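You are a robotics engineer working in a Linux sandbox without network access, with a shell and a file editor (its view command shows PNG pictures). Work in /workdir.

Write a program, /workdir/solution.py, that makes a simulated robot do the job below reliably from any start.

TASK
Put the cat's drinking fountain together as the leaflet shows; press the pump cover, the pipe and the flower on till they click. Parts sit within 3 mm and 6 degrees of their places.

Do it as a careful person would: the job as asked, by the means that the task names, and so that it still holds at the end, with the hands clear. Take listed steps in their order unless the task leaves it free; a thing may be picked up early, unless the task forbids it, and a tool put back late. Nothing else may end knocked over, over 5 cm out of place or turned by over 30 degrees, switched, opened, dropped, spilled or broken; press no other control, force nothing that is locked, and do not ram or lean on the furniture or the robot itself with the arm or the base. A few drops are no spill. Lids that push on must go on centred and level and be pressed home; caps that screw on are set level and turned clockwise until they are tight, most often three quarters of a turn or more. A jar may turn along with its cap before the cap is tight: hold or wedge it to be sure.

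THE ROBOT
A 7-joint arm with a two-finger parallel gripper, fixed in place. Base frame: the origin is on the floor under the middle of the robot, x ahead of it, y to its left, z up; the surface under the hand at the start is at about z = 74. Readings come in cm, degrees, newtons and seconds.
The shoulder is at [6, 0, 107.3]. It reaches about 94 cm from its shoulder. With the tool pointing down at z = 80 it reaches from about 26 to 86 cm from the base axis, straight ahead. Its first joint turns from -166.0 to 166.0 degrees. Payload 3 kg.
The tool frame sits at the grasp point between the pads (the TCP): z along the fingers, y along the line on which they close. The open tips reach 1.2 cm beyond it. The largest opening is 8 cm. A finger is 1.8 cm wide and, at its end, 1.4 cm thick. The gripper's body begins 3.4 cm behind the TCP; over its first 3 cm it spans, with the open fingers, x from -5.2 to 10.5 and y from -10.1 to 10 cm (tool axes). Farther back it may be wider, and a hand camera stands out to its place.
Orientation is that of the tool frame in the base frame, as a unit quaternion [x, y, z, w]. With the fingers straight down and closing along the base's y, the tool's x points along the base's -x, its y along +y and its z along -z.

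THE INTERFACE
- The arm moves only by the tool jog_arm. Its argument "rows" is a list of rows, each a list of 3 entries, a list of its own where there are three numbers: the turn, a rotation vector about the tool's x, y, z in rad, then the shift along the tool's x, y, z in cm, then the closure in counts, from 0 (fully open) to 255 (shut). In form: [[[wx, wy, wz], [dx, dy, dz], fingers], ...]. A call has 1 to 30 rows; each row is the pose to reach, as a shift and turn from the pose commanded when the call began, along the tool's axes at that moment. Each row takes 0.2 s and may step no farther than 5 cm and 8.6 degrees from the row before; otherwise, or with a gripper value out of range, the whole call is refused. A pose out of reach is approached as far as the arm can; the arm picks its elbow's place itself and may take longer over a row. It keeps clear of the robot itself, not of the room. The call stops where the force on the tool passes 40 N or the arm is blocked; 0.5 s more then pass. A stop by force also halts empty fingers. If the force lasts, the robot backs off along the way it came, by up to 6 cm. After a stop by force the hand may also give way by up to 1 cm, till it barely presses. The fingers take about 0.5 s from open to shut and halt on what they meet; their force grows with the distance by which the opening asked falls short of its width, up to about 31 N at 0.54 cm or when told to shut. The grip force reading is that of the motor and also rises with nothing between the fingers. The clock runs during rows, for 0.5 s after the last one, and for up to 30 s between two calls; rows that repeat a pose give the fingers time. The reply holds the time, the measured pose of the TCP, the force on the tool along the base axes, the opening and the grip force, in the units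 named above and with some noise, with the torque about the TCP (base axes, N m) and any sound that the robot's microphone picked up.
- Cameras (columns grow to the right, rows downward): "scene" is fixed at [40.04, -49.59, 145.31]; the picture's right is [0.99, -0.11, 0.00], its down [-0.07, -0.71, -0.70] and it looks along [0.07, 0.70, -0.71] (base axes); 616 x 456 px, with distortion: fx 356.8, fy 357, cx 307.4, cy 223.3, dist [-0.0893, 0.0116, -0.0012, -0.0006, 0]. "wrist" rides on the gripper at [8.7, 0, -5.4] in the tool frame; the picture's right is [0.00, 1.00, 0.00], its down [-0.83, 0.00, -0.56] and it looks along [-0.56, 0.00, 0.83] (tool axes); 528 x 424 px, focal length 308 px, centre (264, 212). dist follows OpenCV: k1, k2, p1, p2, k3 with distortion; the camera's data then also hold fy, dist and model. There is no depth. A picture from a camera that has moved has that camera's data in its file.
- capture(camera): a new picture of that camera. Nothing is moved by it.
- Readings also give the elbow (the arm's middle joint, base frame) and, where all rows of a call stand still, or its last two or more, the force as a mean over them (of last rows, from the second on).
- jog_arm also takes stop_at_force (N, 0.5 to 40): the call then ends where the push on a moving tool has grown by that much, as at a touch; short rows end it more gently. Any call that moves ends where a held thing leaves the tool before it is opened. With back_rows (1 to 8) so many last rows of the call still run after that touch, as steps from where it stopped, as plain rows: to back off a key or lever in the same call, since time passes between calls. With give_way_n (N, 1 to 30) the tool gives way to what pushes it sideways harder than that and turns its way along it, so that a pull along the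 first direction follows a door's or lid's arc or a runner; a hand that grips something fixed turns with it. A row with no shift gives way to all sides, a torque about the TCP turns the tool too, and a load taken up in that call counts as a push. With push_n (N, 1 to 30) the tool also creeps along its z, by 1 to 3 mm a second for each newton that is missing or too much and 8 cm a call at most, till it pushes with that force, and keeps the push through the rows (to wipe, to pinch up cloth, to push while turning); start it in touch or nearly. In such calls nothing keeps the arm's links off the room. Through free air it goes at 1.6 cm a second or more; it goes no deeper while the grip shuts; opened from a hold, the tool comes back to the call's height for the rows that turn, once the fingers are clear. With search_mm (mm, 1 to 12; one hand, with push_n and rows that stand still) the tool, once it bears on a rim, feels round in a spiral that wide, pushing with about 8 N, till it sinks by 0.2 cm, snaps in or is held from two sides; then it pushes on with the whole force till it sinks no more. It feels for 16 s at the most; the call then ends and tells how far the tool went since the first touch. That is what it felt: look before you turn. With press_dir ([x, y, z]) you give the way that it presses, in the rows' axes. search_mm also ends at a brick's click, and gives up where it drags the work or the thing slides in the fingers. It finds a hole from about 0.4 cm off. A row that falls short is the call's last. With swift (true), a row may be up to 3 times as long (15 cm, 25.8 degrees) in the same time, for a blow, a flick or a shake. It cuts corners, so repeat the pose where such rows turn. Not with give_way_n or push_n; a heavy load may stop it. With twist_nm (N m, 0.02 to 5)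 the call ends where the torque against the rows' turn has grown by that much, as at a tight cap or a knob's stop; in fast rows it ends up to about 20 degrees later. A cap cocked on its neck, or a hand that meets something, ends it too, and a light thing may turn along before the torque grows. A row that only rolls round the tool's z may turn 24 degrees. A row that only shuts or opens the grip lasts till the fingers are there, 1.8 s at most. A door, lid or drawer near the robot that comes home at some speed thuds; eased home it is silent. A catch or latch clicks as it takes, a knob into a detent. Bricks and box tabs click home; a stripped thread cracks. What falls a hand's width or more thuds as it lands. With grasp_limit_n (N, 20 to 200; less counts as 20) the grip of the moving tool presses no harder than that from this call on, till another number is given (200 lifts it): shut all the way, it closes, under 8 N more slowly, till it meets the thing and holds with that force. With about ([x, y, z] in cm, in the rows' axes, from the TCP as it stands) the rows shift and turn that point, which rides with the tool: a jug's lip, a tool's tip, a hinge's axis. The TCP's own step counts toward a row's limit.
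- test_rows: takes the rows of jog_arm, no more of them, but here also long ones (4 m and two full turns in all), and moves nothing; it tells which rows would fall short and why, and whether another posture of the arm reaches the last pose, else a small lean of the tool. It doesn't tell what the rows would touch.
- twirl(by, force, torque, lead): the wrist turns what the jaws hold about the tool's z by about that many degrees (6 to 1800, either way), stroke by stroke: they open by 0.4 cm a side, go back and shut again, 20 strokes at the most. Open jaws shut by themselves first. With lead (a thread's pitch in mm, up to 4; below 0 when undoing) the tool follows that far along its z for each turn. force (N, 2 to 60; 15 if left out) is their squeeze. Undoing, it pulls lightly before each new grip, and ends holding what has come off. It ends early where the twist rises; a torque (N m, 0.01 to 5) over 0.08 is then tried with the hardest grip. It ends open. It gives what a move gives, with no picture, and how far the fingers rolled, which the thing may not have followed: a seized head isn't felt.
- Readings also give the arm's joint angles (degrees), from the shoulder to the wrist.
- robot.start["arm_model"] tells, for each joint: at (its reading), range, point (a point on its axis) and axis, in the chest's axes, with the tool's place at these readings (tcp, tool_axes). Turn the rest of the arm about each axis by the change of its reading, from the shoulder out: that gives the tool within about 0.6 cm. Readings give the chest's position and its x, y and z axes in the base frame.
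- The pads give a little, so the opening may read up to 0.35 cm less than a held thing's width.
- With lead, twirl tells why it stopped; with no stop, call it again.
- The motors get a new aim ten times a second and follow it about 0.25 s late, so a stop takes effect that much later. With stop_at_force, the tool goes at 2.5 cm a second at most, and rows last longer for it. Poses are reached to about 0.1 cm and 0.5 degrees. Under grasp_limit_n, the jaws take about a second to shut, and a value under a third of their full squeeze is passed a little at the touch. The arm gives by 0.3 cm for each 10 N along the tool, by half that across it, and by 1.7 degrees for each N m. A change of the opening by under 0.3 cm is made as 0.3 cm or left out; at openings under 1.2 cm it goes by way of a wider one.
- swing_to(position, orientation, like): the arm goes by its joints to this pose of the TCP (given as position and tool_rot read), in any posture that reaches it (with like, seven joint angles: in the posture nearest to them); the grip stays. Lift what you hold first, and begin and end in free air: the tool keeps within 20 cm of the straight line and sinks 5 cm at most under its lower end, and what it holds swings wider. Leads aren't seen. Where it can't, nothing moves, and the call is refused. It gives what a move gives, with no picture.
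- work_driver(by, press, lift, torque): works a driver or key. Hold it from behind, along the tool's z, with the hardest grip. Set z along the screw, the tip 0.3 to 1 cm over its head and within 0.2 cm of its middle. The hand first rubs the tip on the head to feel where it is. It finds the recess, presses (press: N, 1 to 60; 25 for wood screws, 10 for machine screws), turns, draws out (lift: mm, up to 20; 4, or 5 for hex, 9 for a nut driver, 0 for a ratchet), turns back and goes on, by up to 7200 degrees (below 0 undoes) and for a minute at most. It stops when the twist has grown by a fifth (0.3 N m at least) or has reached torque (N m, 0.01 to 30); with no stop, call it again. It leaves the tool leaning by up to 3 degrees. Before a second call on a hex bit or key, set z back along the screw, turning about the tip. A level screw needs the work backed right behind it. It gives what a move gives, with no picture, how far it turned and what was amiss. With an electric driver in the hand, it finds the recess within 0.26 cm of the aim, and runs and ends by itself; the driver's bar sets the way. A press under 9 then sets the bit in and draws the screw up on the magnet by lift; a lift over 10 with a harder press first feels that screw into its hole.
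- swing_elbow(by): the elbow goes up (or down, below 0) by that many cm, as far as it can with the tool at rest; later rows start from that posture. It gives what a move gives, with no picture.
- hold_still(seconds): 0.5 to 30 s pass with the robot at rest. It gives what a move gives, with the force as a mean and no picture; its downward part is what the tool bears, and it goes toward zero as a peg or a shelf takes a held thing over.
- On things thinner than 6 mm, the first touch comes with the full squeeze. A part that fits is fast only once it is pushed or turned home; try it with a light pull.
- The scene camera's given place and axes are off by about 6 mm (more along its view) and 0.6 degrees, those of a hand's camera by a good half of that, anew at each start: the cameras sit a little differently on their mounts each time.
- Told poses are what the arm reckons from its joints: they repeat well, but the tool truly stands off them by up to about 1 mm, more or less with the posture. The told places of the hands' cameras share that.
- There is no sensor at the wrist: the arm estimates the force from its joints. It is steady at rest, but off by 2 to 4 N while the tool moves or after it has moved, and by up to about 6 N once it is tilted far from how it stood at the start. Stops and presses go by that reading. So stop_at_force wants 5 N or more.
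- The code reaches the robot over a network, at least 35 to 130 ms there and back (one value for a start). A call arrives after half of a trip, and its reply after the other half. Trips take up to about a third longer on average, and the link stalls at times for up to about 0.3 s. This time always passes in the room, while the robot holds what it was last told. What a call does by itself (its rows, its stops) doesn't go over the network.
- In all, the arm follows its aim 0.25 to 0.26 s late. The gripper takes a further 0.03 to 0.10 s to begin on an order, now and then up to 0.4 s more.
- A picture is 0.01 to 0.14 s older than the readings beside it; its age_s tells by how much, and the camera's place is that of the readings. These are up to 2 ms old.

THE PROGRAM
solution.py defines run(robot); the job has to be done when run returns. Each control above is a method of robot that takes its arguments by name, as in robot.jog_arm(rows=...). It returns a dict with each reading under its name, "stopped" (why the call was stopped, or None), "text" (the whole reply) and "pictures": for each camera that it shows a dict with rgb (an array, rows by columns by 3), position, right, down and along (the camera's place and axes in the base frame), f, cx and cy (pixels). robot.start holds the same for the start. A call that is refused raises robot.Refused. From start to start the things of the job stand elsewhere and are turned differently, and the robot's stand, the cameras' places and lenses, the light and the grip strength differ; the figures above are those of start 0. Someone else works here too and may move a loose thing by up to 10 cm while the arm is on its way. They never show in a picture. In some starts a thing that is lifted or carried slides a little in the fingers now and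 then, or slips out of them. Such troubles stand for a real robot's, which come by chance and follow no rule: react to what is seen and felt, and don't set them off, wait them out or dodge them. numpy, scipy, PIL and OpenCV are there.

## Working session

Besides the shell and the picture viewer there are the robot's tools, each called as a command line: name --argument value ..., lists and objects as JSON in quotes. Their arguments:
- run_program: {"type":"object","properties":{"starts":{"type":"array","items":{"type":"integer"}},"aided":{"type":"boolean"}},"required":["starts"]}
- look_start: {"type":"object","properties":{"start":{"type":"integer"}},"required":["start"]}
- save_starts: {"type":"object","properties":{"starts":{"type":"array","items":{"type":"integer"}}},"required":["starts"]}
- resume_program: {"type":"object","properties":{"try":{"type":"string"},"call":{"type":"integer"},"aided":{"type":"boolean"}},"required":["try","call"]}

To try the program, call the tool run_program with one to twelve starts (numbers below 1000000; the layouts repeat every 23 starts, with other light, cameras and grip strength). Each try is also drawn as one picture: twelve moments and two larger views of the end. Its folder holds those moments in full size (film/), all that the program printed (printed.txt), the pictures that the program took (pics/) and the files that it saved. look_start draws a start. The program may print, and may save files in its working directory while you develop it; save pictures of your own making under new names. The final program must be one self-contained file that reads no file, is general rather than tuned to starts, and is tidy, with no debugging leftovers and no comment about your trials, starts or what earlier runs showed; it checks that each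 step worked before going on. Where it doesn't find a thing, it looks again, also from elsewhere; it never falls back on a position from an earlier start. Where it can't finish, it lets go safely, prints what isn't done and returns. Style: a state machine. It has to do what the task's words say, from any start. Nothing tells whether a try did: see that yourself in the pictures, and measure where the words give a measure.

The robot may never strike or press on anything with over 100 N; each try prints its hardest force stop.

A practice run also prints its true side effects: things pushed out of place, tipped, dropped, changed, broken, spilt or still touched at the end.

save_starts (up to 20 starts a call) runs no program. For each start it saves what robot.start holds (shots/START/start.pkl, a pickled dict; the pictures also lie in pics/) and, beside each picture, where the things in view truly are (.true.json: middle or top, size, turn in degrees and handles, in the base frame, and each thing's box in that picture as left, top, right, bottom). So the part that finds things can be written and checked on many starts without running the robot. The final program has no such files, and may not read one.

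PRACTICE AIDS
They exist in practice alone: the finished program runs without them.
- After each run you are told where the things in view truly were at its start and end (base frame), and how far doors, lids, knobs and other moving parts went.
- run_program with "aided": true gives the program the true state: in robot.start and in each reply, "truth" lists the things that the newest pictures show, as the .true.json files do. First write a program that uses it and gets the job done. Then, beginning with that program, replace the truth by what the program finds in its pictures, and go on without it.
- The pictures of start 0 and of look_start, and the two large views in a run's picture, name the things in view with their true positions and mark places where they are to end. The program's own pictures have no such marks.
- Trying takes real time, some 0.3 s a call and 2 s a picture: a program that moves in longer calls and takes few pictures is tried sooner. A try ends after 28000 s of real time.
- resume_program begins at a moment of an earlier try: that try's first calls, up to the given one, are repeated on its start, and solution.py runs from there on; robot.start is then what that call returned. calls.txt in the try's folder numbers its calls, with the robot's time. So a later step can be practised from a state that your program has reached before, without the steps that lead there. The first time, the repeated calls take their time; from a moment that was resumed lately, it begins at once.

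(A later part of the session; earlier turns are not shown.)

```bash
cd /workdir; cat src/b_vision.py
```

```text
# ---------------------------------------------------------------- pictures

HUES = {'plain': (0.0, 0.0), 'blue': (-0.36, 0.22), 'yellow': (0.22, -0.95), 'green': (-0.2, -0.22)}


def log_colour(rgb):
    """Lightness and two colour ratios, none of which a change of exposure distorts."""
    v = np.log(cv2.GaussianBlur(rgb.astype(np.float32), (0, 0), 0.7) + 8)
    return np.dstack([v.mean(2), v[..., 0] - v[..., 1], v[..., 2] - v[..., 1]])


def pick(image, uv):
    """Values of an image at points; outside of it they are NaN."""
    flat = uv.reshape(-1, 2)
    return map_coordinates(image, [flat[:, 1], flat[:, 0]], order=1, cval=np.nan).reshape(uv.shape[:-1])


def finger_solids(gap):
    """Both fingers in the tool frame."""
    half = gap / 2
    return tuple(Box(*np.sort([[-width, side * (half + near), top], [width, side * (half + far), tip]], 0))
                 for side in (-1, 1)
                 for width, near, far, top, tip in ((1.05, -0.1, 1.6, -1.2, 1.35), (1.15, 0.2, 2.7, -3.6, -1.0)))


@dataclass
class View:
    """A picture of the wrist camera, with the poses of the camera and the tool."""
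    rgb: np.ndarray
    camera: Pose
    focal: float
    centre: np.ndarray
    tool: Pose
    gap: float
    white: np.ndarray = None
    table_hue: np.ndarray = None

    def project(self, points):
        q = self.camera.local(points)
        return q[..., :2] / np.maximum(q[..., 2:], 1e-3) * self.focal + self.centre

    def on_level(self, uv, z):
        rays = self.camera.rot.apply(np.c_[(uv - self.centre) / self.focal, np.ones(len(uv))])
        return self.camera.p + rays * ((z - self.camera.p[2]) / np.minimum(rays[:, 2], -1e-3))[:, None]

    def inside(self, uv, border=0):
        return np.all((uv >= border) & (uv <= np.subtract(self.rgb.shape[1::-1], 1 + border)), -1)

    def shows(self, points, blockers=(), border=3):
        """Which points lie in the picture, hidden neither by a finger nor by a (solids, pose) blocker."""
        seen = self.inside(self.project(points), border)
        for solids, pose in [(finger_solids(self.gap), self.tool), *blockers]:
            local, eye = pose.local(points), pose.local(self.camera.p)
            for solid in solids:
                seen &= ~solid.hides(local, eye)
        return seen

    @cached_property
    def colours(self):
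        """For each colour, how much each pixel is of it; 'light' is the lightness against the table."""
        colour = log_colour(self.rgb)
        hue = colour[..., 1:] - self.white
        far = {name: ((hue - h) ** 2).sum(2) for name, h in {**HUES, 'table': self.table_hue}.items()}
        least = np.minimum.reduce(list(far.values()))
        weight = {name: np.exp((least - d) / 0.03) for name, d in far.items()}
        total = sum(weight.values())
        maps = {name: (w / total).astype(np.float32) for name, w in weight.items()}
        wood = maps['table'] > 0.5
        maps['light'] = colour[..., 0] - np.median(colour[..., 0][wood] if wood.mean() > 0.03 else colour[..., 0])
        maps['any'] = np.ones_like(maps['light'])
        maps['ground'] = maps['table'] + maps['green']
        return {name: np.where(self.fingers, np.float32('nan'), m) for name, m in maps.items()}

    @cached_property
    def fingers(self):
        mask = np.zeros(self.rgb.shape[:2], np.uint8)
        for box in finger_solids(self.gap):
            corners = self.project(self.tool.apply(box.edges(0.2)[0]))
            cv2.fillConvexPoly(mask, cv2.convexHull(np.round(corners).astype(np.int32)), 1)
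        return mask > 0

    @cached_property
    def slopes(self):
        smooth = cv2.GaussianBlur(self.rgb.astype(np.float32), (0, 0), 0.9)
        level = cv2.GaussianBlur(smooth.mean(2), (0, 0), 3.0)[..., None] + 25
        return [cv2.Sobel(smooth, cv2.CV_32F, dx, 1 - dx, ksize=1) / (2 * level) for dx in (1, 0)]

    def edge_strength(self, uv, normals):
        """Contrast across the given directions; uv is points by samples by 2."""
        uv = uv.astype(np.float32)
        gx, gy = (cv2.remap(g, uv[..., 0], uv[..., 1], cv2.INTER_LINEAR) for g in self.slopes)
        across = gx * normals[:, None, :1] + gy * normals[:, None, 1:]
        along = gy * normals[:, None, :1] - gx * normals[:, None, 1:]
        return np.maximum(np.linalg.norm(across, axis=2) - np.linalg.norm(along, axis=2), 0)

    @cached_property
    def dark_dots(self):
        grey = cv2.cvtColor(self.rgb, cv2.COLOR_RGB2GRAY).astype(np.float32)
        paper = cv2.morphologyEx(grey, cv2.MORPH_CLOSE, cv2.getStructuringElement(cv2.MORPH_ELLIPSE, (25, 25)))
        depth = (paper - grey) / (paper + 1)
        count, labels, stats, _ = cv2.connectedComponentsWithStats((depth > 0.38).astype(np.uint8))
        found = []
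        for i in range(1, count):
            x, y, w, h, area = stats[i]
            whole = x > 1 and y > 1 and x + w < grey.shape[1] - 1 and y + h < grey.shape[0] - 1
            if whole and 3 < area < 480 and area > 0.5 * w * h and max(w, h) < 3 * min(w, h):
                window = np.s_[y - 1:y + h + 1, x - 1:x + w + 1]
                near = cv2.dilate((labels[window] == i).astype(np.uint8), np.ones((3, 3)))
                m = cv2.moments(np.maximum(depth[window] - 0.18, 0) * near)
                found.append([x - 1 + m['m10'] / m['m00'], y - 1 + m['m01'] / m['m00']])
        return np.array(found).reshape(-1, 2)


# ---------------------------------------------------------------- finding things by their colours

def likeness(view, shape, feet):
    """How well an upright thing at each of these places would explain the picture, 0 to 1."""
    away = feet[:, :2] - view.camera.p[:2]
    away = np.degrees(np.arctan2(away[:, 1], away[:, 0]))[:, None]

    def sample(colour, r, z, angles):
        uv = view.project(feet[:, None] + r * heading(away + angles) + np.multiply.outer(z, UP))
        return pick(view.colours[colour], uv)

    score = np.ones(len(feet))
    for r, z, arc, colour, light in shape.patches:
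        angles = 180 + arc * ((np.arange(14) + 0.5) / 14 - 0.5)
        score *= np.nan_to_num(sample(colour, r, z, angles), nan=0.5).mean(1)
        if light is not None:
            seen = np.nan_to_num(sample('light', r, z, angles), nan=light).mean(1)
            score *= 1 / (1 + ((seen - light) / (0.45 + 0.25 * abs(light))) ** 4)
    r, near, far = shape.surround
    angles = np.arange(20) * 18.0
    heights = near + (far - near) * np.clip(0.5 + np.cos(np.radians(angles)), 0, 1)
    return score * np.nan_to_num(sample('ground', r, heights, angles), nan=0.5).mean(1) ** 2


def candidates(view, kind, z):
    """The likeliest places of an upright thing whose foot is at height z, as (score, foot), best first."""
    shape = SHAPES[kind]
    r, height, _, colour, _ = shape.patches[0]
    size = shape.surround[0]
    step = 6 if size > 5 else 2
    mask = cv2.dilate((view.colours[colour] > 0.5).astype(np.uint8), np.ones((5, 5)))
    if kind == 'ring':
        mask = cv2.morphologyEx(mask, cv2.MORPH_CLOSE, np.ones((91, 91)))
    feet = view.on_level(np.argwhere(mask[::step, ::step])[:, ::-1] * float(step), z + height)
    cell = 0.5 if size > 5 else 0.25
    feet = np.unique(np.round(feet[np.hypot(*(feet - SHOULDER)[:, :2].T) < 100, :2] / cell), axis=0) * cell
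    feet = np.c_[feet, np.full(len(feet), z)]
    scores = likeness(view, shape, feet) if len(feet) else np.zeros(0)
    found = []
    while len(found) < 4 and scores.max(initial=0) > 0.08:
        foot = feet[scores.argmax()]
        if view.shows(foot[None] + height * UP)[0]:
            found.append((float(scores.max()), foot))
        scores[np.hypot(*(feet - foot)[:, :2].T) < 1.5 * size] = 0
    return found


# ---------------------------------------------------------------- measuring things by edges and dots

def outline(view, shape, pose, blockers):
    """The edge points of a thing that the picture shows, in the thing's frame, and their normals in the picture."""
    eye = pose.local(view.camera.p)
    spacing = 4 * np.linalg.norm(eye) / view.focal
    points, ways = [], []
    for r, z in shape.rims:
        spokes = circle(1.0, 0.0, int(np.clip(2 * np.pi * r / spacing, 20, 160)))
        points.append(r * spokes + z * UP)
        ways.append(np.cross(UP, spokes))
    for r, low, high in shape.walls:
        if np.hypot(*eye[:2]) > 1.05 * r:
            heights = np.linspace(low, high, int(np.clip((high - low) / spacing, 4, 40)))[1:-1]
            for side in (-1, 1):
                angle = np.degrees(np.arctan2(eye[1], eye[0]) + side * np.arccos(r / np.hypot(*eye[:2])))
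                points.append(r * heading(angle) + heights[:, None] * UP)
                ways.append(np.tile(UP, (len(heights), 1)))
    for blade in shape.blades:
        edge_points, edge_ways = blade.edges(spacing)
        points.append(edge_points)
        ways.append(edge_ways)
    points, ways = np.vstack(points), np.vstack(ways)
    seen = view.shows(pose.apply(points), [(shape.solids, pose), *blockers], border=5)
    points, ways = points[seen], ways[seen]
    along = view.project(pose.apply(points + 0.01 * ways)) - view.project(pose.apply(points))
    along /= np.linalg.norm(along, axis=1, keepdims=True) + 1e-12
    return points, along[:, ::-1] * [1, -1]


def best_shift(view, shape, pose, shifts, blockers):
    """Of the given shifts of a thing, the one that lays its outline on the most edges: (score, pose)."""
    points, normals = outline(view, shape, pose, blockers)
    if len(points) < 8:
        return 0.0, pose
    strength = view.edge_strength(view.project(pose.apply(points)[:, None] + shifts), normals)
    score = (strength / (strength + 0.04)).mean(0)
    return float(score.max()), Pose(pose.p + shifts[score.argmax()], pose.rot)


def edge_matches(view, shape, pose, blockers, reach):
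    """Model points, the edges found beside them, normals and weights."""
    points, normals = outline(view, shape, pose, blockers)
    if not len(points):
        return points, normals, normals, np.zeros(0)
    uv = view.project(pose.apply(points))
    steps = np.arange(-reach - 1, reach + 1.5)
    strength = view.edge_strength(uv[:, None] + steps[:, None] * normals[:, None], normals)
    before, here, after = strength[:, :-2], strength[:, 1:-1], strength[:, 2:]
    peaks = np.where((here >= before) & (here > after), here, 0)
    best = (np.arange(len(uv)), (peaks / (1 + (steps[1:-1] / reach) ** 2)).argmax(1))
    bend = np.minimum(before[best] - 2 * here[best] + after[best], -1e-6)
    offset = steps[1:-1][best[1]] + np.clip((before[best] - after[best]) / (2 * bend), -0.5, 0.5)
    return points, uv + offset[:, None] * normals, normals, peaks[best] ** 2 / (peaks[best] ** 2 + 0.03 ** 2)


def dot_pairs(view, shape, pose, blockers, reach):
    """The model's dots that have a dark dot within reach (cm), those dots, and how many should show."""
    points = np.vstack(shape.dots)
    points = points[view.shows(pose.apply(points + 0.1 * UP), [(shape.solids, pose), *blockers])]
    if not len(points) or not len(view.dark_dots):
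        return points[:0], np.zeros((0, 2)), len(points)
    world = pose.apply(points)
    gaps = np.linalg.norm(view.project(world)[:, None] - view.dark_dots, axis=2)
    near = gaps.min(1) < reach * view.focal / np.linalg.norm(world - view.camera.p, axis=1)
    return points[near], view.dark_dots[gaps.argmin(1)[near]], len(points)


def dot_matches(view, shape, pose, blockers, reach):
    points, found, _ = dot_pairs(view, shape, pose, blockers, reach)
    normals = np.tile(np.eye(2), (len(points), 1))
    return np.repeat(points, 2, 0), np.repeat(found, 2, 0), normals, np.full(len(normals), 12.0)


def align_dots(view, shape, pose, spread):
    """The shift and turn of a thing that lays the most of its dots on dark dots."""
    model = np.vstack(shape.dots)
    eye = pose.local(view.camera.p)
    rays = np.c_[(view.dark_dots - view.centre) / view.focal, np.ones(len(view.dark_dots))]
    rays = (pose.rot.inv() * view.camera.rot).apply(rays).reshape(-1, 3)
    seen = (eye + rays * ((model[0, 2] - eye[2]) / np.minimum(rays[:, 2], -1e-3))[:, None])[:, :2]
    cells = int(2 * spread / 0.15) + 3
    best = (0.0, pose)
    for yaw in np.arange(0, shape.period, 1.0):
        shifts = (seen[:, None] - turn('z', yaw).apply(model)[:, :2]).reshape(-1, 2)
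        votes, xs, ys = np.histogram2d(*shifts.T, cells, [[-0.075 * cells, 0.075 * cells]] * 2)
        votes = cv2.GaussianBlur(votes, (3, 3), 0.9, borderType=cv2.BORDER_CONSTANT)
        i, j = np.unravel_index(votes.argmax(), votes.shape)
        if votes[i, j] > best[0]:
            best = (votes[i, j], pose * Pose(np.array([xs[i] + 0.075, ys[j] + 0.075, 0.0]), turn('z', yaw)))
    return best[1]


FLAT = (1.0, 1.0, 0.001, 0.001)   # how free a fit is: across (twice), in height (cm), in tilt (degrees)
LEVEL = (1.0, 1.0, 1.0, 0.001)
FREE = (1.0, 1.0, 1.0, 20.0)


@dataclass
class Fit:
    pose: Pose
    support: float   # the share of the expected edges or dots that the pictures bear out


def measure(views, shape, guess, freedom=FLAT, spread=0.4, blockers=()):
    """Fits a thing's pose to pictures, from a guess that is off by at most spread across."""
    pose = guess
    if shape.dots:
        pose = align_dots(views[0], shape, guess, spread)
    elif spread:
        steps = np.arange(-spread, spread + 1e-6, max(0.05, spread / 14))
        shifts = np.stack(np.meshgrid(steps, steps, [0.0]), -1).reshape(-1, 3)
        turns = np.arange(0, shape.period, 5.0) if 0 < shape.period < 360 else [0.0]
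        pose = max((best_shift(views[0], shape, Pose(guess.p, guess.rot * turn('z', a)), shifts, blockers)
                    for a in turns), key=lambda found: found[0])[1]
    start = pose
    pivot = np.mean([z for _, z in shape.rims] or [0.0]) * UP
    sigma = np.r_[freedom[:3], np.radians([freedom[3], freedom[3], 20.0 if shape.period else 0.001])]

    def moved(x):
        rot = Rot.from_rotvec([x[3], x[4], 0]) * start.rot * Rot.from_rotvec([0, 0, x[5]])
        return Pose(start.apply(pivot) + x[:3] - rot.apply(pivot), rot)

    def errors(x, matches):
        now = moved(x)
        return np.concatenate([((v.project(now.apply(points)) - found) * normals).sum(1)
                               for v, (points, found, normals, _) in zip(views, matches)])

    x = np.zeros(6)
    for reach in (5, 4, 3, 2, 2):
        if shape.dots:
            matches = [dot_matches(v, shape, pose, blockers, 0.08 * reach) for v in views]
        else:
            matches = [edge_matches(v, shape, pose, blockers, reach) for v in views]
        weights = np.concatenate([m[3] for m in matches])
        if len(weights) < 8:
            return Fit(guess, 0.0)
        slope = np.stack([(errors(x + 1e-4 * e, matches) - errors(x, matches)) / 1e-4 for e in np.eye(6)], 1)
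        for _ in range(3):
            error = errors(x, matches)
            w = weights / (1 + (error / (0.35 * reach)) ** 2)
            x = x - np.linalg.solve(slope.T @ (w[:, None] * slope) + np.diag(sigma ** -2),
                                    slope.T @ (w * error) + x / sigma ** 2)
        pose = moved(x)
    if shape.dots:
        pairs = [dot_pairs(v, shape, pose, blockers, 0.08) for v in views]
        return Fit(pose, sum(len(p[0]) for p in pairs) / max(8, sum(p[2] for p in pairs)))
    return Fit(pose, float(np.mean((np.abs(errors(x, matches)) < 1.3) * weights)))


# ---------------------------------------------------------------- taking stock of the table

def find_leaflet(views):
    """The pose of the middle of the card's lower edge, or None."""
    edge, rise = np.linspace(-20, 20, 21), np.linspace(1, 13, 9)
    sides = [np.c_[0 * rise + side, rise, 0 * rise] for side in (-20.2, 20.2, -22.0, 22.0)]
    card = CARD.rot.apply(np.vstack([np.c_[edge, 0 * edge + 1, 0 * edge], *sides[:2]]))
    around = np.vstack([np.c_[edge, 0 * edge - 1, 0 * edge], CARD.rot.apply(np.vstack(sides[2:]))])

    def best(places):
        score = np.zeros(len(places))
        along, back = heading(places[:, 2])[:, None], heading(places[:, 2] + 90)[:, None]
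        for points, sign in ((card, -1), (around, 1)):
            world = (places * [1, 1, 0] + TABLE * UP)[:, None] + points[:, :1] * along + points[:, 1:2] * back
            seen = np.array([pick(v.colours['table'], v.project(world + points[:, 2:] * UP)) for v in views])
            score += sign * (np.nansum(seen - 0.5, 0) / np.maximum(np.isfinite(seen).sum(0), 1)).mean(1)
        return places[score.argmax()], score.max()

    def grid(*axes):
        return np.stack(np.meshgrid(*axes), -1).reshape(-1, 3)

    r, angle, skew = grid(np.arange(56, 98, 1.2), np.arange(-66, 76, 1.5), np.arange(-27, 28, 3.0)).T
    place, _ = best(np.c_[(r[:, None] * heading(angle) + SHOULDER)[:, :2], angle - 90 + skew])
    place, score = best(place + grid(np.arange(-3, 3.1, 0.5), np.arange(-3, 3.1, 0.5), np.arange(-4, 4.1)))
    if score < 0.45:
        return None
    return measure(views, SHAPES['leaflet'], Pose(at_height(place, TABLE), turn('z', place[2])), spread=0).pose


def find_stand(views, near):
    """The pose of the green stand that is near a point, or None."""
    points = np.vstack([v.on_level(np.argwhere(v.colours['green'] > 0.8)[:, ::-1] * 1.0, TABLE + STAND_TOP)
                        for v in views])[:, :2]
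    points = np.unique(np.round(points / 0.3), axis=0) * 0.3
    for reach in (11.0, 7.0):
        points = points[np.hypot(*(points - near[:2]).T) < reach]
        if len(points) < 50:
            return None
        near = points.mean(0)
    way = np.linalg.svd(points - near, full_matrices=False)[2][0]
    return Pose(at_height(near, TABLE), turn('z', np.degrees(np.arctan2(way[1], way[0]))))


def from_afar(kind):
    """A thing's shape without the dots, which show only from close by."""
    shape = SHAPES[kind]
    return replace(shape, dots=(), period=0.0) if shape.dots else shape


def sightings(views, kind, z=TABLE):
    """Upright things of a kind that the pictures show, as (score, pose), best first."""
    shape, found = from_afar(kind), []
    spotted = sorted(((*c, i) for i, v in enumerate(views) for c in candidates(v, kind, z)), key=lambda c: -c[0])
    for score, foot, i in spotted[:6]:
        if score > 0.15:
            fit = measure(views[i:i + 1], shape, Pose(foot), spread=1.5 if shape.surround[0] > 5 else 0.5)
            found.append((fit.support * np.sqrt(score), fit.pose))
    return sorted(found, key=lambda f: -f[0])
```

```bash
cd /workdir; cat src/c_arm.py
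```

```text
# ---------------------------------------------------------------- the arm and its camera

POINTING_DOWN = Rot.from_quat([0, 1, 0, 0])
TIP = 1.2            # how far the finger tips reach beyond the TCP
OPEN = 8.0
UPPER_ARM, FOREARM, FOREARM_KINK = 32.66, 39.28, 12.1
FLANGE, WRIST_OFFSET = 20.7, 8.8   # from the TCP back and then across to the middle of the wrist
WRIST_REACH = 71.4
TURN_RANGE = (-100.0, 190.0)   # of the hand's yaw against the arm's azimuth


class Trouble(Exception):
    """Something did not go as planned; the job looks again and retries."""


class Slipped(Trouble):
    """The held part has left the fingers."""


@dataclass(frozen=True)
class Stance:
    """A pose of the hand: the TCP, the heading away from the camera's side, the tips' lean that way and to its left."""
    p: np.ndarray
    yaw: float
    lean: float = 0.0
    roll: float = 0.0

    @cached_property
    def pose(self):
        return Pose(self.p, Rot.from_euler('ZXY', [self.yaw, self.roll, -self.lean], degrees=True) * POINTING_DOWN)

    @property
    def polar(self):
        return np.array([radius(self.p), azimuth(self.p), self.p[2], self.yaw - azimuth(self.p), self.lean, self.roll])

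    @staticmethod
    def from_polar(r, angle, z, twist=0.0, lean=0.0, roll=0.0):
        return Stance(at_height(SHOULDER + r * heading(angle), z), angle + twist, lean, roll)

    @staticmethod
    def of(pose):
        yaw, roll, back = (pose.rot * POINTING_DOWN.inv()).as_euler('ZXY', degrees=True)
        middle = azimuth(pose.p) + np.mean(TURN_RANGE)
        return Stance(pose.p, middle + wrap(yaw - middle), -back, roll)

    def shifted(self, shift):
        return replace(self, p=self.p + shift)

    def at_height(self, z):
        return replace(self, p=at_height(self.p, z))

    @property
    def reachable(self):
        """Whether the arm, elbow up, gets there without stretching out or bending its wrist back too far."""
        axis = self.pose.axis
        flange = self.p - FLANGE * axis - SHOULDER
        across = flange - (flange @ axis) * axis
        wrist = flange - WRIST_OFFSET * across / np.linalg.norm(across)
        length, out = np.linalg.norm(wrist), heading(azimuth(wrist + SHOULDER))
        if not 22 < length <= WRIST_REACH or not TURN_RANGE[0] <= self.yaw - azimuth(self.p) <= TURN_RANGE[1]:
            return False
        forearm = np.arctan2(wrist @ out, -wrist[2]) - np.arccos(
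            (FOREARM ** 2 + length ** 2 - UPPER_ARM ** 2) / (2 * FOREARM * length))
        bend = np.degrees(forearm - np.arctan2(axis @ out, -axis[2])) - FOREARM_KINK
        sideways = abs(np.degrees(np.arcsin(axis @ np.cross(UP, out))))
        return bend > 6 or (bend > -22 and sideways < 5) or (bend > -8 and sideways > 25)


def between(a, b, shares):
    return [Stance.from_polar(*(a.polar + s * (b.polar - a.polar))) for s in shares]


def span(a, b):
    """The length of the way between two stances, and how far the hand turns on it."""
    way = np.array([s.p for s in between(a, b, np.linspace(0, 1, 5))])
    return np.linalg.norm(np.diff(way, axis=0), axis=1).sum(), np.hypot(abs(b.yaw - a.yaw) + abs(b.roll - a.roll), b.lean - a.lean)


class Arm:
    def __init__(self, robot):
        self.robot = robot
        self.reading = robot.start
        self.counts = self.counts_for(self.gap) if robot.start['finger_force'] < 5 else 255
        self.clicks = 0

    @staticmethod
    def counts_for(gap):
        return int(np.clip(round(255 * (1 - gap / OPEN)), 0, 255))

    @property
    def pose(self):
        return Pose(np.array(self.reading['position'], float), Rot.from_quat(self.reading['tool_rot']))

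    @property
    def stance(self):
        return Stance.of(self.pose)

    @property
    def gap(self):
        return self.reading['finger_gap']

    def call(self, control, **arguments):
        try:
            self.reading = {**self.reading, **getattr(self.robot, control)(**arguments)}
        except self.robot.Refused as refusal:
            raise Trouble(f'the arm refused a move: {refusal}') from refusal
        self.clicks += any('snap' in line or 'click' in line
                           for line in self.reading['text'].splitlines() if line.startswith('heard'))
        return self.reading

    def jog(self, poses, **options):
        """Runs through poses; returns why it stopped early, or None."""
        alarms = 0
        while poses:
            base = self.pose.inv()
            steps = [base * pose for pose in poses[:30]]
            rows = [[s.rot.as_rotvec().tolist(), s.p.tolist(), self.counts] for s in steps]
            stopped = self.call('jog_arm', rows=rows, **options)['stopped']
            if not stopped:
                poses = poses[30:]
            elif 'left the tool' not in stopped:
                return stopped
            elif self.counts == 255 or alarms > 12:
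                raise Slipped('the part left the fingers')
            else:   # a light grip on foam is barely felt; the pictures tell whether it still holds
                alarms += 1
                misses = [np.linalg.norm(p.p - self.pose.p) + 30 * (p.rot.inv() * self.pose.rot).magnitude()
                          for p in poses]
                poses = poses[int(np.argmin(misses)):]
        return None

    def move(self, goal, pace=4.4, **options):
        """Goes to a stance through free air, starting and ending gently."""
        for _ in range(2):
            start = self.stance
            length, angle = span(start, goal)
            count = int(np.ceil(1.5 * max(length / pace, angle / 7.8, 0.5)))
            s = np.arange(1, count + 1) / count
            way = between(start, goal, s * s * (3 - 2 * s)) + [goal] * 2
            stopped = self.jog([stance.pose for stance in way], **options)
            if stopped:
                raise Trouble(f'the hand did not get through: {stopped}')
            if np.linalg.norm(self.pose.p - goal.p) < 0.5:
                return
        raise Trouble('the place is out of reach')

    def settle(self, goal):
        """Takes out what is left of the way to a stance."""
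        for _ in range(3):
            if apart(self.pose.p, goal.p) > 0.025 or abs(self.pose.p[2] - goal.p[2]) > 0.06:
                self.move(goal)

    def lower(self, goal, pace=0.2, force=6.0):
        """Goes slowly to a stance and stops at a touch; returns whether it touched."""
        start = self.stance
        count = int(np.ceil(np.linalg.norm(goal.p - start.p) / pace)) + 1
        way = between(start, goal, np.arange(1, count + 1) / count) + [goal] * 2
        return self.jog([stance.pose for stance in way], stop_at_force=force) is not None

    def rise(self, height, pace=3.0):
        self.move(self.stance.shifted(height * UP), pace)

    def ease_off(self):
        """Takes back what the arm has given under a push, so that it does not lurch when the fingers open."""
        for _ in range(3):
            push = self.reading['ft_force'][2]
            if push > 6:
                self.jog([Pose(self.pose.p + 0.028 * (push - 2) * UP, self.pose.rot)] * 2)

    def hold(self, rows, **options):
        return self.call('jog_arm', rows=[[[0, 0, 0], [0, 0, 0], self.counts]] * rows, **options)

    def grip(self, gap):
        self.counts = self.counts_for(gap)
        if self.hold(3)['stopped']:
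            self.hold(3)

    def keep_elbow_up(self):
        elbow = np.array(self.reading['elbow']) - SHOULDER
        if abs(elbow @ heading(azimuth(self.pose.p) + 90)) > 5:
            try:
                self.call('swing_elbow', by=30)
            except Trouble:
                pass


class Eye:
    """The wrist camera: takes views and knows how the camera really sits on the hand."""

    def __init__(self, arm):
        self.arm = arm
        self.told_mounts = []
        self.mount = None
        self.correction = Pose(np.zeros(3))
        self.white = self.table_hue = None

    def look(self):
        picture = self.arm.call('capture', camera='wrist')['pictures']['wrist']
        axes = np.array([picture['right'], picture['down'], picture['along']]).T
        told = Pose(np.array(picture['position'], float), Rot.from_matrix(axes))
        if len(self.told_mounts) < 10:
            self.told_mounts.append(self.arm.pose.inv() * told)
            self.mount = Pose(np.mean([m.p for m in self.told_mounts], 0),
                              Rot.concatenate([m.rot for m in self.told_mounts]).mean())
        return View(np.asarray(picture['rgb']), told * self.correction, picture['f'],
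                    np.array([picture['cx'], picture['cy']]) - 0.5, told * self.mount.inv(), self.arm.gap,
                    self.white, self.table_hue)

    def learn_colours(self, views):
        """The fingers are white, and most of what the survey shows is table."""
        colours = [log_colour(v.rgb) for v in views]
        fingers = np.vstack([c[v.fingers] for c, v in zip(colours, views)])
        self.white = np.median(fingers[fingers[:, 0] > np.percentile(fingers[:, 0], 60), 1:], 0)
        hues = np.vstack([c[::4, ::4, 1:].reshape(-1, 2) for c in colours]) - self.white
        self.table_hue = np.median(hues[np.linalg.norm(hues, axis=1) > 0.2], 0)
        for view in views:
            view.white, view.table_hue = self.white, self.table_hue

    def calibrate(self, views, guess):
        """Fits the camera's seat to the dish's ring of dots, seen from several sides. Returns the dish's pose."""
        shape = SHAPES['dish']
        fits = [measure([v], shape, guess, FREE, spread=2.0) for v in views]
        if min(f.support for f in fits) < 0.4:
            raise Trouble("the dish's dots are not clear")
        dish = Pose(at_height(fits[0].pose.p, guess.p[2]), turn('z', fits[0].pose.yaw))
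        sightings = []
        for view, fit in zip(views, fits):
            points, found, _ = dot_pairs(view, shape, fit.pose, (), 0.08)
            notches = round((fit.pose.yaw - dish.yaw) / shape.period)
            sightings.append((view, turn('z', notches * shape.period).apply(points), found))

        def unpack(x):
            return Pose(x[:3], Rot.from_rotvec(x[3:6])), Pose(dish.p + [x[6], x[7], 0], dish.rot * turn('z', x[8]))

        def errors(x):
            change, pose = unpack(x)
            return np.concatenate([(replace(v, camera=v.camera * change).project(pose.apply(points)) - found).ravel()
                                   for v, points, found in sightings])

        result = least_squares(errors, np.zeros(9), loss='soft_l1', f_scale=0.3, x_scale='jac')
        if np.percentile(np.abs(result.fun), 85) > 1.0:
            raise Trouble('the views of the dish do not agree')
        change, dish = unpack(result.x)
        self.correction = self.correction * change
        return change, dish


# ---------------------------------------------------------------- keeping clear of things

HAND = (Box((-2.3, -10.2, -7.0), (2.3, 10.2, -3.4)), Box((-3.0, -10.2, -10.5), (3.0, 10.2, -7.0)),
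        Box((7.0, -1.8, -8.6), (11.0, 1.8, -4.8)), Box((3.0, -0.7, -9.5), (7.0, 0.7, -6.8)),
        Box((-5.3, -2.5, -8.3), (-3.0, 2.5, -4.4)), Box((-6.5, -7.5, -16.0), (6.5, 7.5, -11.0)),
        Box((-5.5, -5.5, -30.0), (5.5, 5.5, -16.0)))


def skin(solids):
    """Points over the edges of solids."""
    return np.vstack([s.edges(1.0)[0] if isinstance(s, Box) else
                      np.vstack([circle(s.outer, z, int(8 + 4 * s.outer)) for z in (s.low, s.high)]) for s in solids])


@lru_cache(maxsize=None)
def hand_points(gap):
    """Points on the hand in the tool frame, and how near the table each may come."""
    sole = np.stack(np.meshgrid([-0.8, 0.8], np.arange(-9.5, 10), [-3.4]), -1).reshape(-1, 3)
    body = np.vstack([skin(HAND), sole])
    fingers = skin([Box(*np.sort([[-0.9, side * gap / 2, top], [0.9, side * (gap / 2 + thick), tip]], 0))
                    for side in (-1, 1) for thick, top, tip in ((1.4, -1.0, TIP), (2.6, -3.4, -1.6))])
    return np.vstack([body, fingers]), np.r_[np.full(len(body), 0.6), np.full(len(fingers), 0.2)]


@lru_cache(maxsize=None)
def lowest_tcp(lean):
    """How near the table the TCP can come at a lean."""
    points, floor = hand_points(OPEN)
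    return TABLE + 0.01 + float(np.max(floor - Stance(np.zeros(3), 0.0, lean).pose.apply(points)[:, 2]))


def kind_of(name):
    return name.split()[0]


class World:
    """Where the things are believed to be."""

    def __init__(self):
        self.poses = {}

    def blockers(self, *but):
        return [(SHAPES[kind_of(name)].solids, pose) for name, pose in self.poses.items() if name not in but]

    def distance(self, points, *but):
        """From the nearest of these points to the nearest thing, counted up to 5."""
        nearest = 5.0
        low, high = points.min(0), points.max(0)
        for name, pose in self.poses.items():
            size = 35.0 if name == 'leaflet' else 17.0
            if name not in but and np.all(pose.p > low - size) and np.all(pose.p < high + size):
                local = pose.local(points)
                nearest = min(nearest, *(solid.distance(local).min() for solid in SHAPES[kind_of(name)].solids))
        return float(nearest)

    def clearance(self, stances, gap, *but, load=None):
        """How near the hand, and what it carries, comes to any thing in these stances."""
        points, floor = hand_points(round(gap, 1))
        hand = np.array([s.pose.apply(points) for s in stances])
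        if np.any(hand[..., 2] < TABLE + floor):
            return -1.0
        carried = [s.pose.apply(load) for s in stances] if load is not None else []
        return self.distance(np.vstack([*hand, *carried]), *but)
```

```bash
cd /workdir; cat src/d_job.py; cat src/z_dev.py
```

```text
# ---------------------------------------------------------------- the job

@dataclass(frozen=True)
class Step:
    name: str
    onto: str       # the thing on which it is centred
    seat: float     # the height of its foot over the table when it is home
    entry: float    # the height of its foot when it can first meet something
    tips: float     # how far over its foot the finger tips take it
    width: float    # between the fingers there
    clicks: bool = False
    squeeze: float = 0.0   # the opening asked for; 0 is a full grip

    @property
    def kind(self):
        return kind_of(self.name)

    @property
    def shape(self):
        return SHAPES[self.kind]


STEPS = (
    Step('pump', 'basin', 0.6, 1.4, 2.3, 3.55),
    Step('impeller', 'pump', 1.6, 3.8, 2.3, 2.05),
    Step('cover', 'pump', 3.4, 4.8, 0.7, 3.6, clicks=True),
    Step('ring', 'cover', 1.4, 6.5, 1.45, 5.45, squeeze=5.3),
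    Step('pipe', 'cover', 5.3, 6.5, 4.2, 1.6, clicks=True),
    Step('tray', 'pipe', 5.6, 11.5, 1.3, 2.75),
    Step('filter 1', 'tray', 5.95, 7.8, 0.85, 4.3),
    Step('filter 2', 'tray', 5.95, 7.8, 0.85, 4.3),
    Step('dish', 'pipe', 7.2, 11.5, 1.7, 3.0),
    Step('flower', 'pipe', 10.3, 11.5, 1.75, 2.25, clicks=True),
)
SURVEY_ANGLES = (-50, -25, 0, 25, 50, 72)
CRUISE = 92.0          # the TCP's height on the way
LOWEST_IN_BASIN = 78.55   # lower, the hand would rest on the rim
LOOK_HEIGHT = 10.0
ATTEMPTS = 3


class State(Enum):
    SURVEY = auto()
    CALIBRATE = auto()
    NEXT = auto()
    FIND = auto()
    GRASP = auto()
    SET_DOWN = auto()
    CARRY = auto()
    INSERT = auto()
    CHECK = auto()
    RECOVER = auto()
    FINISH = auto()


class Job:
    def __init__(self, robot):
        self.arm = Arm(robot)
        self.eye = Eye(self.arm)
        self.world = World()
        self.survey_views = []
        self.calibrated = False
        self.table_top = None   # the outline within which things stood at the start
        self.placed = []      # names of the parts that are home
        self.setbacks = 0     # in the present step
        self.grasp = None     # the stance chosen for taking the part
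        self.held = None      # the part's pose in the tool frame
        self.seat = None      # the pose in which the part is to end

    @property
    def step(self):
        return STEPS[min(len(self.placed), len(STEPS) - 1)]

    def run(self):
        state = State.SURVEY
        while state is not None:
            try:
                state = getattr(self, 'on_' + state.name.lower())()
            except Trouble as trouble:
                print(f'{self.step.name}: {trouble}')
                self.setbacks += 1
                if state is State.FINISH:
                    break
                state = State.RECOVER if self.setbacks <= ATTEMPTS else State.FINISH
        missing = [step.name for step in STEPS if step.name not in self.placed]
        print('Not done: ' + ', '.join(missing) if missing else 'The fountain is assembled.')

    # ------------------------------------------------------------ getting about

    def travel(self, goal):
        """Goes to a stance over and around the things on the table."""
        start = self.arm.stance
        load = None if self.held is None else self.held.apply(skin(self.step.shape.solids))
        own = () if self.held is None else (self.step.name,)

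        def clearance(route):
            stances = [s for a, b in zip(route, route[1:])
                       for s in between(a, b, np.linspace(0, 1, 2 + int(np.dot(span(a, b), [0.6, 0.12]))))]
            return self.world.clearance(stances, self.arm.gap, *own, load=load)

        def routes():
            if span(start, goal)[0] < 15:
                yield [start, goal]
            for z in (CRUISE, CRUISE + 6):
                ends = [s.at_height(max(z, s.p[2])) for s in (start, goal)]
                yield [start, *ends, goal]
                for r in (68, 58, 48):
                    yield [start, ends[0], *(Stance.from_polar(min(r, e.polar[0]), *e.polar[1:]) for e in ends),
                           ends[1], goal]

        wanted = min(2.5, clearance([start, start]) - 0.3, clearance([goal, goal]) - 0.3)
        best = (-np.inf, None)
        for route in routes():
            best = max(best, (clearance(route), route), key=lambda option: option[0])
            if best[0] >= wanted:
                break
        if best[0] < min(wanted, 0.3):
            raise Trouble('there is no clear way')
        for stance in best[1][1:]:
            if stance is goal or np.dot(span(self.arm.stance, stance), [1, 0.2]) > 0.5:
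                self.arm.move(stance)
        self.arm.keep_elbow_up()

    def roomiest(self, stances, gap, *but, load=None):
        """Of stances in order of preference, the first with ample room, else the one with the most."""
        rooms = [min(1.5, self.world.clearance([s.shifted(h * UP) for h in (0, 2, 5, 9)], gap, *but, load=load))
                 if s.reachable else -1.0 for s in stances]
        if max(rooms) < 0.1:
            raise Trouble('there is no room for the hand')
        return stances[int(np.argmax(rooms))]

    # ------------------------------------------------------------ looking

    def take_stock(self, views, names):
        """Assigns the named things to what the pictures show; returns those that were not found."""
        spots, scores = [], {}
        for kind in {kind_of(name) for name in names}:
            levels = (TABLE + STAND_TOP, TABLE) if kind == 'pipe' else (TABLE,)
            for score, pose in (s for z in levels[:1] for s in sightings(views, kind, z)):
                taken = [p for name, p in self.world.poses.items() if name not in (*names, 'stand', 'leaflet')]
                if score < 0.15 or any(apart(p.p, pose.p) < 2.5 for p in taken):
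                    continue
                spot = next((i for i, p in enumerate(spots) if apart(p, pose.p) < 3.0), len(spots))
                if spot == len(spots):
                    spots.append(pose.p)
                scores.setdefault((kind, spot), (score, pose))
        table = np.array([[scores.get((kind_of(name), i), (0.0,))[0] for i in range(len(spots))] for name in names])
        missing = list(names)
        for row, spot in zip(*linear_sum_assignment(table.reshape(len(names), -1), maximize=True)):
            if table[row, spot] > 0:
                self.world.poses[names[row]] = scores[kind_of(names[row]), spot][1]
                missing.remove(names[row])
        return missing

    def survey(self, names):
        """Looks over the whole table, from a second side if need be, and finds the named things."""
        views = []
        for r, lean, offset in ((52, -20, 0), (58, -12, 12), (40, -25, -12)):
            angles = np.array(SURVEY_ANGLES) + offset
            for angle in angles if azimuth(self.arm.pose.p) < angles.mean() else angles[::-1]:
                self.travel(Stance.from_polar(r, angle, 106.0, lean=lean))
                views.append(self.eye.look())
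            if self.eye.white is None:
                self.eye.learn_colours(views)
            leaflet = find_leaflet(views)
            if leaflet is not None:
                self.world.poses['leaflet'] = leaflet
            missing = self.take_stock(views, names)
            if not missing:
                break
        self.survey_views = views
        return missing

    def search(self, name):
        """Looks for a part from high over the hand's place, then over the whole table."""
        r, angle = self.arm.stance.polar[:2]
        self.arm.counts = self.arm.counts_for(OPEN)
        self.travel(Stance.from_polar(np.clip(r - 10, 36, 70), angle, 100.0, lean=-12))
        return not self.take_stock([self.eye.look()], [name]) or not self.survey([name])

    def look_at_basin(self, ahead=4.0):
        """Measures the basin from above; what is in it moves with it."""
        for _ in range(3):
            basin = self.world.poses['basin']
            yaw = azimuth(basin.p)
            top = max([7.8] + [s.seat + 6.2 for s in STEPS if s.name == 'pipe' and s.name in self.world_in_basin()])
            over = Stance(at_height(basin.p, TABLE + max(14.0, top + 4.0)), yaw)
            self.travel(self.roomiest([over.shifted(d * heading(yaw)) for d in (ahead, ahead / 2, 0)], OPEN))
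            view = self.eye.look()
            if self.follow_basin(view):
                return view
            if self.survey(['basin']):
                break
        raise Trouble('the basin is not to be seen')

    def world_in_basin(self):
        basin = self.world.poses['basin']
        return [name for name, pose in self.world.poses.items() if name != 'basin' and apart(pose.p, basin.p) < 8]

    def follow_basin(self, view):
        basin = self.world.poses['basin']
        fit = measure([view], SHAPES['basin'], basin, spread=1.0, blockers=self.blockers(view, 'basin'))
        if fit.support < 0.45:
            return False
        for name in ['basin', *self.world_in_basin()]:
            pose = self.world.poses[name]
            self.world.poses[name] = Pose(pose.p + fit.pose.p - basin.p, pose.rot)
        return True

    def blockers(self, view, *but):
        held = [] if self.held is None else [(self.step.shape.solids, view.tool * self.held)]
        return self.world.blockers(*but) + held

    def check_hold(self, view):
        """Measures how the part sits in the fingers now."""
        guess = view.tool * self.held
        fit = measure([view], self.step.shape, guess, (0.1, 0.1, 0.1, 3.0), spread=0.3)
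        if fit.support < 0.3:
            raise Trouble('the part is not where it was gripped')
        return view.tool.inv() * fit.pose

    # ------------------------------------------------------------ the states

    def on_survey(self):
        self.arm.grip(OPEN)
        self.arm.keep_elbow_up()
        self.arm.move(self.arm.stance.at_height(max(106.0, self.arm.pose.p[2])))
        missing = self.survey(['basin'] + [step.name for step in STEPS])
        if 'dish' in missing or 'basin' in missing:
            raise Trouble('not found: ' + ', '.join(missing))
        return State.CALIBRATE

    def on_calibrate(self):
        dish, views = self.world.poses['dish'], []
        over = Stance(at_height(dish.p, TABLE + 11.0), azimuth(dish.p))
        high = over.shifted(7 * UP + 5 * heading(over.yaw))
        for options in ([high, over.shifted(7 * UP)], *([replace(over, yaw=over.yaw + t).shifted(h * UP)
                                                         for h in (0, 3, 6)] for t in (-85, 0, 90))):
            self.travel(self.roomiest(options, OPEN))
            views.append(self.eye.look())
        change, dish = self.eye.calibrate(views, dish)
        self.calibrated = True
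        for view in self.survey_views:
            view.camera = view.camera * change
        for name, pose in list(self.world.poses.items()):
            view = min(self.survey_views, key=lambda v: abs(azimuth(v.tool.p) - azimuth(pose.p)))
            views = self.survey_views if name == 'leaflet' else [view]
            fit = measure(views, from_afar(kind_of(name)), pose, spread=0 if name == 'leaflet' else 1.2)
            if fit.support > 0.4:
                self.world.poses[name] = fit.pose
        self.world.poses['dish'] = dish
        if 'pipe' in self.world.poses:
            stand = find_stand(self.survey_views, self.world.poses['pipe'].p)
            if stand is not None:
                self.world.poses['stand'] = stand
        feet = [pose.p[:2] for pose in self.world.poses.values()]
        self.table_top = cv2.convexHull(np.array(feet, np.float32))
        self.look_at_basin()
        return State.NEXT

    def on_next(self):
        self.setbacks = 0
        return State.FIND if len(self.placed) < len(STEPS) else State.FINISH

    def plan_grasp(self):
        """The stance that takes the part with room to spare, upright if possible."""
        step, part = self.step, self.world.poses[self.step.name]
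        options = []
        for lean in (0, 8, 14, 20, 25, 29, -8, -14, -20, -26, -32, -38, -44, -49):
            for twist in np.arange(TURN_RANGE[0] + 5, TURN_RANGE[1], 5.0):
                stance = Stance(part.p + (step.tips + TIP) * UP, azimuth(part.p) + twist, lean)
                if lean:
                    pad = part.p + LEANING_HOLD[step.kind][0] * UP
                    stance = replace(stance, p=pad - 0.4 * stance.pose.axis)
                    stance = stance.at_height(max(stance.p[2], lowest_tcp(lean)))
                if stance.reachable:
                    options.append((1.0 * (lean != 0) + abs(lean) / 60 + abs(twist) / 400, stance))
        best = (np.inf, None)
        for cost, stance in sorted(options, key=lambda option: option[0]):
            if cost >= best[0]:
                break
            way = [stance.shifted(h * UP) for h in (0, 2, 5, LOOK_HEIGHT)]
            room = self.world.clearance(way, self.opening(stance), step.name)
            cost += 1.5 * max(0.0, 1.3 - room) ** 2 + 0.1 * max(0.0, 2.5 - room)
            if room > 0.1 and cost < best[0]:
                best = (cost, stance)
        if best[1] is None:
            raise Trouble('the hand cannot get at the part')
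        return best[1]

    def width(self, stance):
        return LEANING_HOLD[self.step.kind][1] if abs(stance.lean) > 2 else self.step.width

    def opening(self, stance):
        return min(OPEN, self.width(stance) + 1.6)

    def on_find(self):
        step = self.step
        for _ in range(4):
            if step.name not in self.world.poses and not self.search(step.name):
                break
            believed = self.world.poses[step.name]
            self.grasp = self.plan_grasp()
            self.arm.counts = self.arm.counts_for(OPEN)
            self.travel(self.grasp.shifted(LOOK_HEIGHT * UP))
            view = self.eye.look()
            fit = measure([view], step.shape, believed, spread=1.2, blockers=self.blockers(view, step.name))
            if fit.support < 0.45:
                del self.world.poses[step.name]
                self.take_stock([view], [step.name])
                continue
            self.world.poses[step.name] = fit.pose
            if apart(fit.pose.p, believed.p) < 0.6:
                self.grasp = self.grasp.shifted(fit.pose.p - believed.p)
                return State.GRASP
        raise Trouble('the part is not to be found')

    def on_grasp(self):
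        step, arm, grasp = self.step, self.arm, self.grasp
        arm.counts = arm.counts_for(self.opening(grasp))
        arm.move(grasp.shifted(3.5 * UP))
        if arm.lower(grasp, pace=0.5, force=8.0):
            raise Trouble('the fingers met something on the way down')
        arm.settle(grasp)
        view = self.eye.look()
        part = self.world.poses[step.name]
        fit = measure([view], step.shape, part, (0.03, 0.03, 0.1, 0.001), spread=0.2)
        if fit.support < 0.35:
            raise Trouble('the part is not between the fingers')
        held = view.tool.inv() * fit.pose
        if step.squeeze:
            arm.grip(step.squeeze + 0.5)
        arm.grip(step.squeeze)
        if not -0.5 < arm.gap - self.width(grasp) < 0.3:
            raise Trouble(f'the fingers closed to {arm.gap:.1f} cm')
        self.held = Pose(held.p * [1, 0, 1], held.rot)
        del self.world.poses[step.name]
        arm.rise(2.5, pace=1.0)
        self.held = self.check_hold(self.eye.look())
        return State.SET_DOWN if grasp.lean else State.CARRY

    def free_spot(self):
        """A stance that stands the held part on a bare stretch of table within easy reach."""
        now, size = self.arm.stance, self.step.shape.surround[0]
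        foot = (now.pose * self.held).p
        spots = [at_height(SHOULDER + r * heading(a), TABLE) for r in np.arange(40, 77, 2.0) for a in range(-66, 80, 2)]
        for spot in sorted(spots, key=lambda s: apart(s, foot)):
            if cv2.pointPolygonTest(self.table_top, (float(spot[0]), float(spot[1])), True) < 0:
                continue
            if self.world.distance(np.vstack([circle(size, 0.5, 16), circle(0.0, 0.5, 1)]) + spot) < 3.5:
                continue
            stance = self.stance_for(spot, now.yaw - azimuth(foot) + azimuth(spot), now.lean)
            way = [stance.shifted(h * UP) for h in (0.5, 3, 6)]
            over = Stance(spot + 2 * UP, azimuth(spot))
            if (all(s.reachable for s in way) and self.world.clearance(way, OPEN) > 2.0
                    and self.world.clearance([over], OPEN) > 1.0):
                return stance
        raise Trouble('there is no free place on the table')

    def stance_for(self, foot, yaw, lean=0.0):
        """The stance that puts the held part's foot at a point."""
        return Stance(foot - Stance(foot, yaw, lean).pose.rot.apply(self.held.p), yaw, lean)

    def let_go(self, gap):
        self.arm.ease_off()
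        self.world.poses[self.step.name] = self.arm.pose * self.held
        self.held = None
        self.arm.grip(gap)

    def on_set_down(self):
        stance = self.free_spot()
        self.travel(stance.shifted(3.0 * UP))
        self.arm.move(stance.shifted(0.7 * UP))
        self.arm.lower(stance.shifted(-0.12 * UP), pace=0.12)
        self.let_go(self.opening(stance))
        part = self.world.poses[self.step.name]
        self.world.poses[self.step.name] = Pose(at_height(part.p, TABLE))
        self.arm.rise(5.0)
        return State.FIND

    def seat_and_yaws(self):
        """Where the part's foot is to end, and the hand's yaws that suit that place."""
        step = self.step
        base = self.world.poses[step.onto]
        ahead = azimuth(base.p)
        if step.kind != 'filter':
            return at_height(base.p, TABLE + step.seat), [ahead + t for t in (0, 20, -20, 45, -45, 90, -90)]
        wells = [base.apply([side * WELL_OFFSET, 0, 0]) for side in (1, -1)]
        filled = [self.world.poses[name].p for name in self.placed if kind_of(name) == 'filter']
        well = max(wells, key=lambda w: min([apart(w, p) for p in filled], default=radius(w)))
        twist = wrap(base.yaw - ahead, 180)
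        return at_height(well, TABLE + step.seat), [ahead + twist, ahead + twist + 180]

    def on_carry(self):
        step = self.step
        foot, yaws = self.seat_and_yaws()
        hover = at_height(foot, TABLE + max(step.entry, 7.8) + 2.0)
        stance = self.roomiest([self.stance_for(hover, yaw) for yaw in yaws], self.arm.gap)
        if step.kind in ('tray', 'dish'):
            stance = stance.shifted(3.0 * heading(stance.yaw))
        self.travel(stance)
        view = self.eye.look()
        self.held = self.check_hold(view)
        if not self.follow_basin(view):
            raise Trouble('the basin has been moved')
        self.seat = self.stance_for(self.seat_and_yaws()[0], stance.yaw)
        return State.INSERT

    def on_insert(self):
        step, arm, seat = self.step, self.arm, self.seat
        entry = seat.shifted((step.entry - step.seat + 0.4) * UP)
        arm.move(seat.at_height(arm.pose.p[2]))
        arm.move(entry)
        arm.settle(entry)
        bottom = seat.at_height(max(seat.p[2] - 0.2, LOWEST_IN_BASIN))
        arm.lower(bottom)
        short = arm.pose.p[2] - max(seat.p[2], LOWEST_IN_BASIN)
        if step.kind != 'ring' and short > 0.35:
            arm.hold(3, push_n=9, search_mm=4)
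            arm.lower(arm.stance.at_height(bottom.p[2]))
            if arm.pose.p[2] - max(seat.p[2], LOWEST_IN_BASIN) > 0.35:
                arm.move(entry)
                raise Trouble('the part does not go in')
        if step.clicks:
            clicks = arm.clicks
            for push in (20, 26, 30):
                if arm.clicks == clicks:
                    arm.hold(10, push_n=push)
            if arm.clicks == clicks:
                raise Trouble('no click')
        self.let_go(min(OPEN, step.width + 1.0))
        arm.rise(4.0, pace=2.0)
        arm.counts = arm.counts_for(OPEN)
        return State.CHECK

    def on_check(self):
        step = self.step
        foot = self.seat_and_yaws()[0]
        home = Pose(foot, turn('z', self.world.poses[step.name].yaw))
        self.world.poses[step.name] = home
        view = self.look_at_basin()
        home = self.world.poses[step.name]
        fit = measure([view], step.shape, home, spread=0.4, blockers=self.blockers(view, step.name))
        if fit.support < 0.3 or apart(fit.pose.p, home.p) > 0.3:
            raise Trouble('the part is not in its place')
        self.world.poses[step.name] = fit.pose
        self.placed.append(step.name)
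        return State.NEXT

    def on_recover(self):
        arm, step = self.arm, self.step
        if not self.calibrated:
            return State.SURVEY
        if self.held is not None and arm.gap < 0.5:
            self.held = None
        if self.held is None:
            arm.grip(min(OPEN, max(arm.gap, step.width + 1.0)))
        arm.rise(max(2.0, 88.0 - arm.pose.p[2]), pace=2.0)
        if self.held is None:
            self.world.poses.pop(step.name, None)
            return State.FIND
        return State.SET_DOWN

    def on_finish(self):
        self.arm.rise(max(0.0, 98.0 - self.arm.pose.p[2]))
        return None


LEANING_HOLD = {'pump': (1.9, 3.55), 'impeller': (2.7, 2.05), 'cover': (1.4, 3.6), 'ring': (1.5, 5.45),
                'pipe': (4.8, 1.6), 'tray': (2.3, 2.75), 'filter': (1.35, 4.3), 'dish': (2.7, 3.0),
                'flower': (1.5, 4.7)}


def run(robot):
    Job(robot).run()


# ======================= development harness (not part of the final program)
import pickle, time, traceback, sys
np.set_printoptions(precision=2, suppress=True, linewidth=200)
LOG = []
import builtins
_F = []
NOTES = []
def print(*a, **k):
    if not _F: _F.append(open('dev.txt', 'w'))
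    builtins.print(*a, file=_F[0], flush=True)
    if sys._getframe(1).f_code.co_name == 'run' and not str(a[0]).startswith('corr'): NOTES.append(f'#{JOB[0].arm.robot.n} ' + ' '.join(map(str, a)))
_KIND = {'spout': 'flower'}
class _Spy:
    def __init__(s, robot):
        s.r = robot; s.start = robot.start; s.Refused = robot.Refused; s.n = 0; s.truth = robot.start.get('truth', [])
    def __getattr__(s, name):
        f = getattr(s.r, name)
        def g(**kw):
            r = f(**kw); s.n += 1
            if name == 'capture': s.truth = r.get('truth', []); s.pic = s.n
            skip = ('time_s','position','tool_rot','ft_force','torque','finger_gap','finger_force','joint angles','elbow','chest position','chest axes',"joints allow a turn about the tool's z of",'mean force','truth')
            ex = [l[:150] for l in r['text'].split('\n') if l.split(':')[0] not in skip and name != 'capture']
            opts = {k: v for k, v in kw.items() if k != 'rows'}
            if ex or r['stopped'] or (name == 'jog_arm' and opts):
                print(f"    #{s.n} t{r['time_s']:.0f} {opts} {r['position']} F{r['ft_force']} gap {r['finger_gap']} {r['finger_force']} {ex}")
            return r
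        return g
_measure = measure
def measure(views, shape, guess, freedom=FLAT, spread=0.4, blockers=()):
    fit = _measure(views, shape, guess, freedom, spread, blockers)
    who = sys._getframe(1).f_code.co_name
    if who in ('sightings', 'find_leaflet', 'calibrate', 'on_calibrate'): return fit
    k = next((k for k, v in SHAPES.items() if v.solids is shape.solids), '?')
    T = [t for t in getattr(views[0], 'truth', []) if _KIND.get(t['name'].split()[-1], t['name'].split()[-1]) == k]
    tx = ''
    if T:
        t = min(T, key=lambda t: apart(t['centre'], fit.pose.p))
        h = max(getattr(s, 'high') if isinstance(s, Tube) else s.high[2] for s in shape.solids)
        tx = f"err {fit.pose.apply(h / 2 * UP) - t['centre']} ttilt {t['tilt']}"
    loc = views[0].tool.inv() * fit.pose
    print(f"  [{views[0].n}] {who} {k} sup {fit.support:.2f} d {fit.pose.p - guess.p} tilt {fit.pose.tilt:.1f} tool {loc.p} {tx}")
    LOG.append(('fit', who, k, views[0].n, (guess.p, guess.rot.as_quat()), (fit.pose.p, fit.pose.rot.as_quat()), fit.support))
    return fit
_look = Eye.look
def look(self):
    v = _look(self); spy = self.arm.robot; v.truth = spy.truth; v.n = spy.n
    job = JOB[0]
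    LOG.append(('view', v.n, dict(rgb=v.rgb, cam=(v.camera.p, v.camera.rot.as_quat()), tool=(v.tool.p, v.tool.rot.as_quat()), f=v.focal, c=v.centre, gap=v.gap, white=v.white, hue=v.table_hue, truth=v.truth,
        world={k: (p.p, p.rot.as_quat()) for k, p in job.world.poses.items()}, held=None if job.held is None else (job.held.p, job.held.rot.as_quat()), step=job.step.name, state=STATE[0])))
    return v
Eye.look = look
JOB = [None]; STATE = [None]
def _wrap(name):
    f = getattr(Job, name)
    def g(self):
        STATE[0] = name
        a = self.arm
        print(f"{name} {self.step.name} #{a.robot.n} t{a.reading['time_s']:.0f} cpu{time.process_time():.0f}" + (f" grasp {self.grasp.polar}" if name == 'on_grasp' else ''))
        LOG.append(('state', name, a.robot.n, _snapshot(self)))
        return f(self)
    setattr(Job, name, g)
def _pack(p): return None if p is None else (p.p, p.rot.as_quat())
def _snapshot(j):
    return dict(world={k: _pack(p) for k, p in j.world.poses.items()}, held=_pack(j.held), placed=list(j.placed), mount=_pack(j.eye.mount), corr=_pack(j.eye.correction), white=j.eye.white, hue=j.eye.table_hue, counts=j.arm.counts)
for _n in [n for n in vars(Job) if n.startswith('on_')]: _wrap(_n)
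def run(robot):
    JOB[0] = job = Job(_Spy(robot))
    try:
        job.run()
    except Exception:
        print(traceback.format_exc())
    finally:
        print('corr', job.eye.correction.p, np.degrees(job.eye.correction.rot.as_rotvec()), 'white', job.eye.white, job.eye.table_hue)
        for e in LOG:
            if e[0] == 'view': e[2]['rgb'] = cv2.imencode('.png', e[2]['rgb'])[1]
        pickle.dump(LOG, open('log.pkl', 'wb'))
        builtins.print(' | '.join(NOTES))
```

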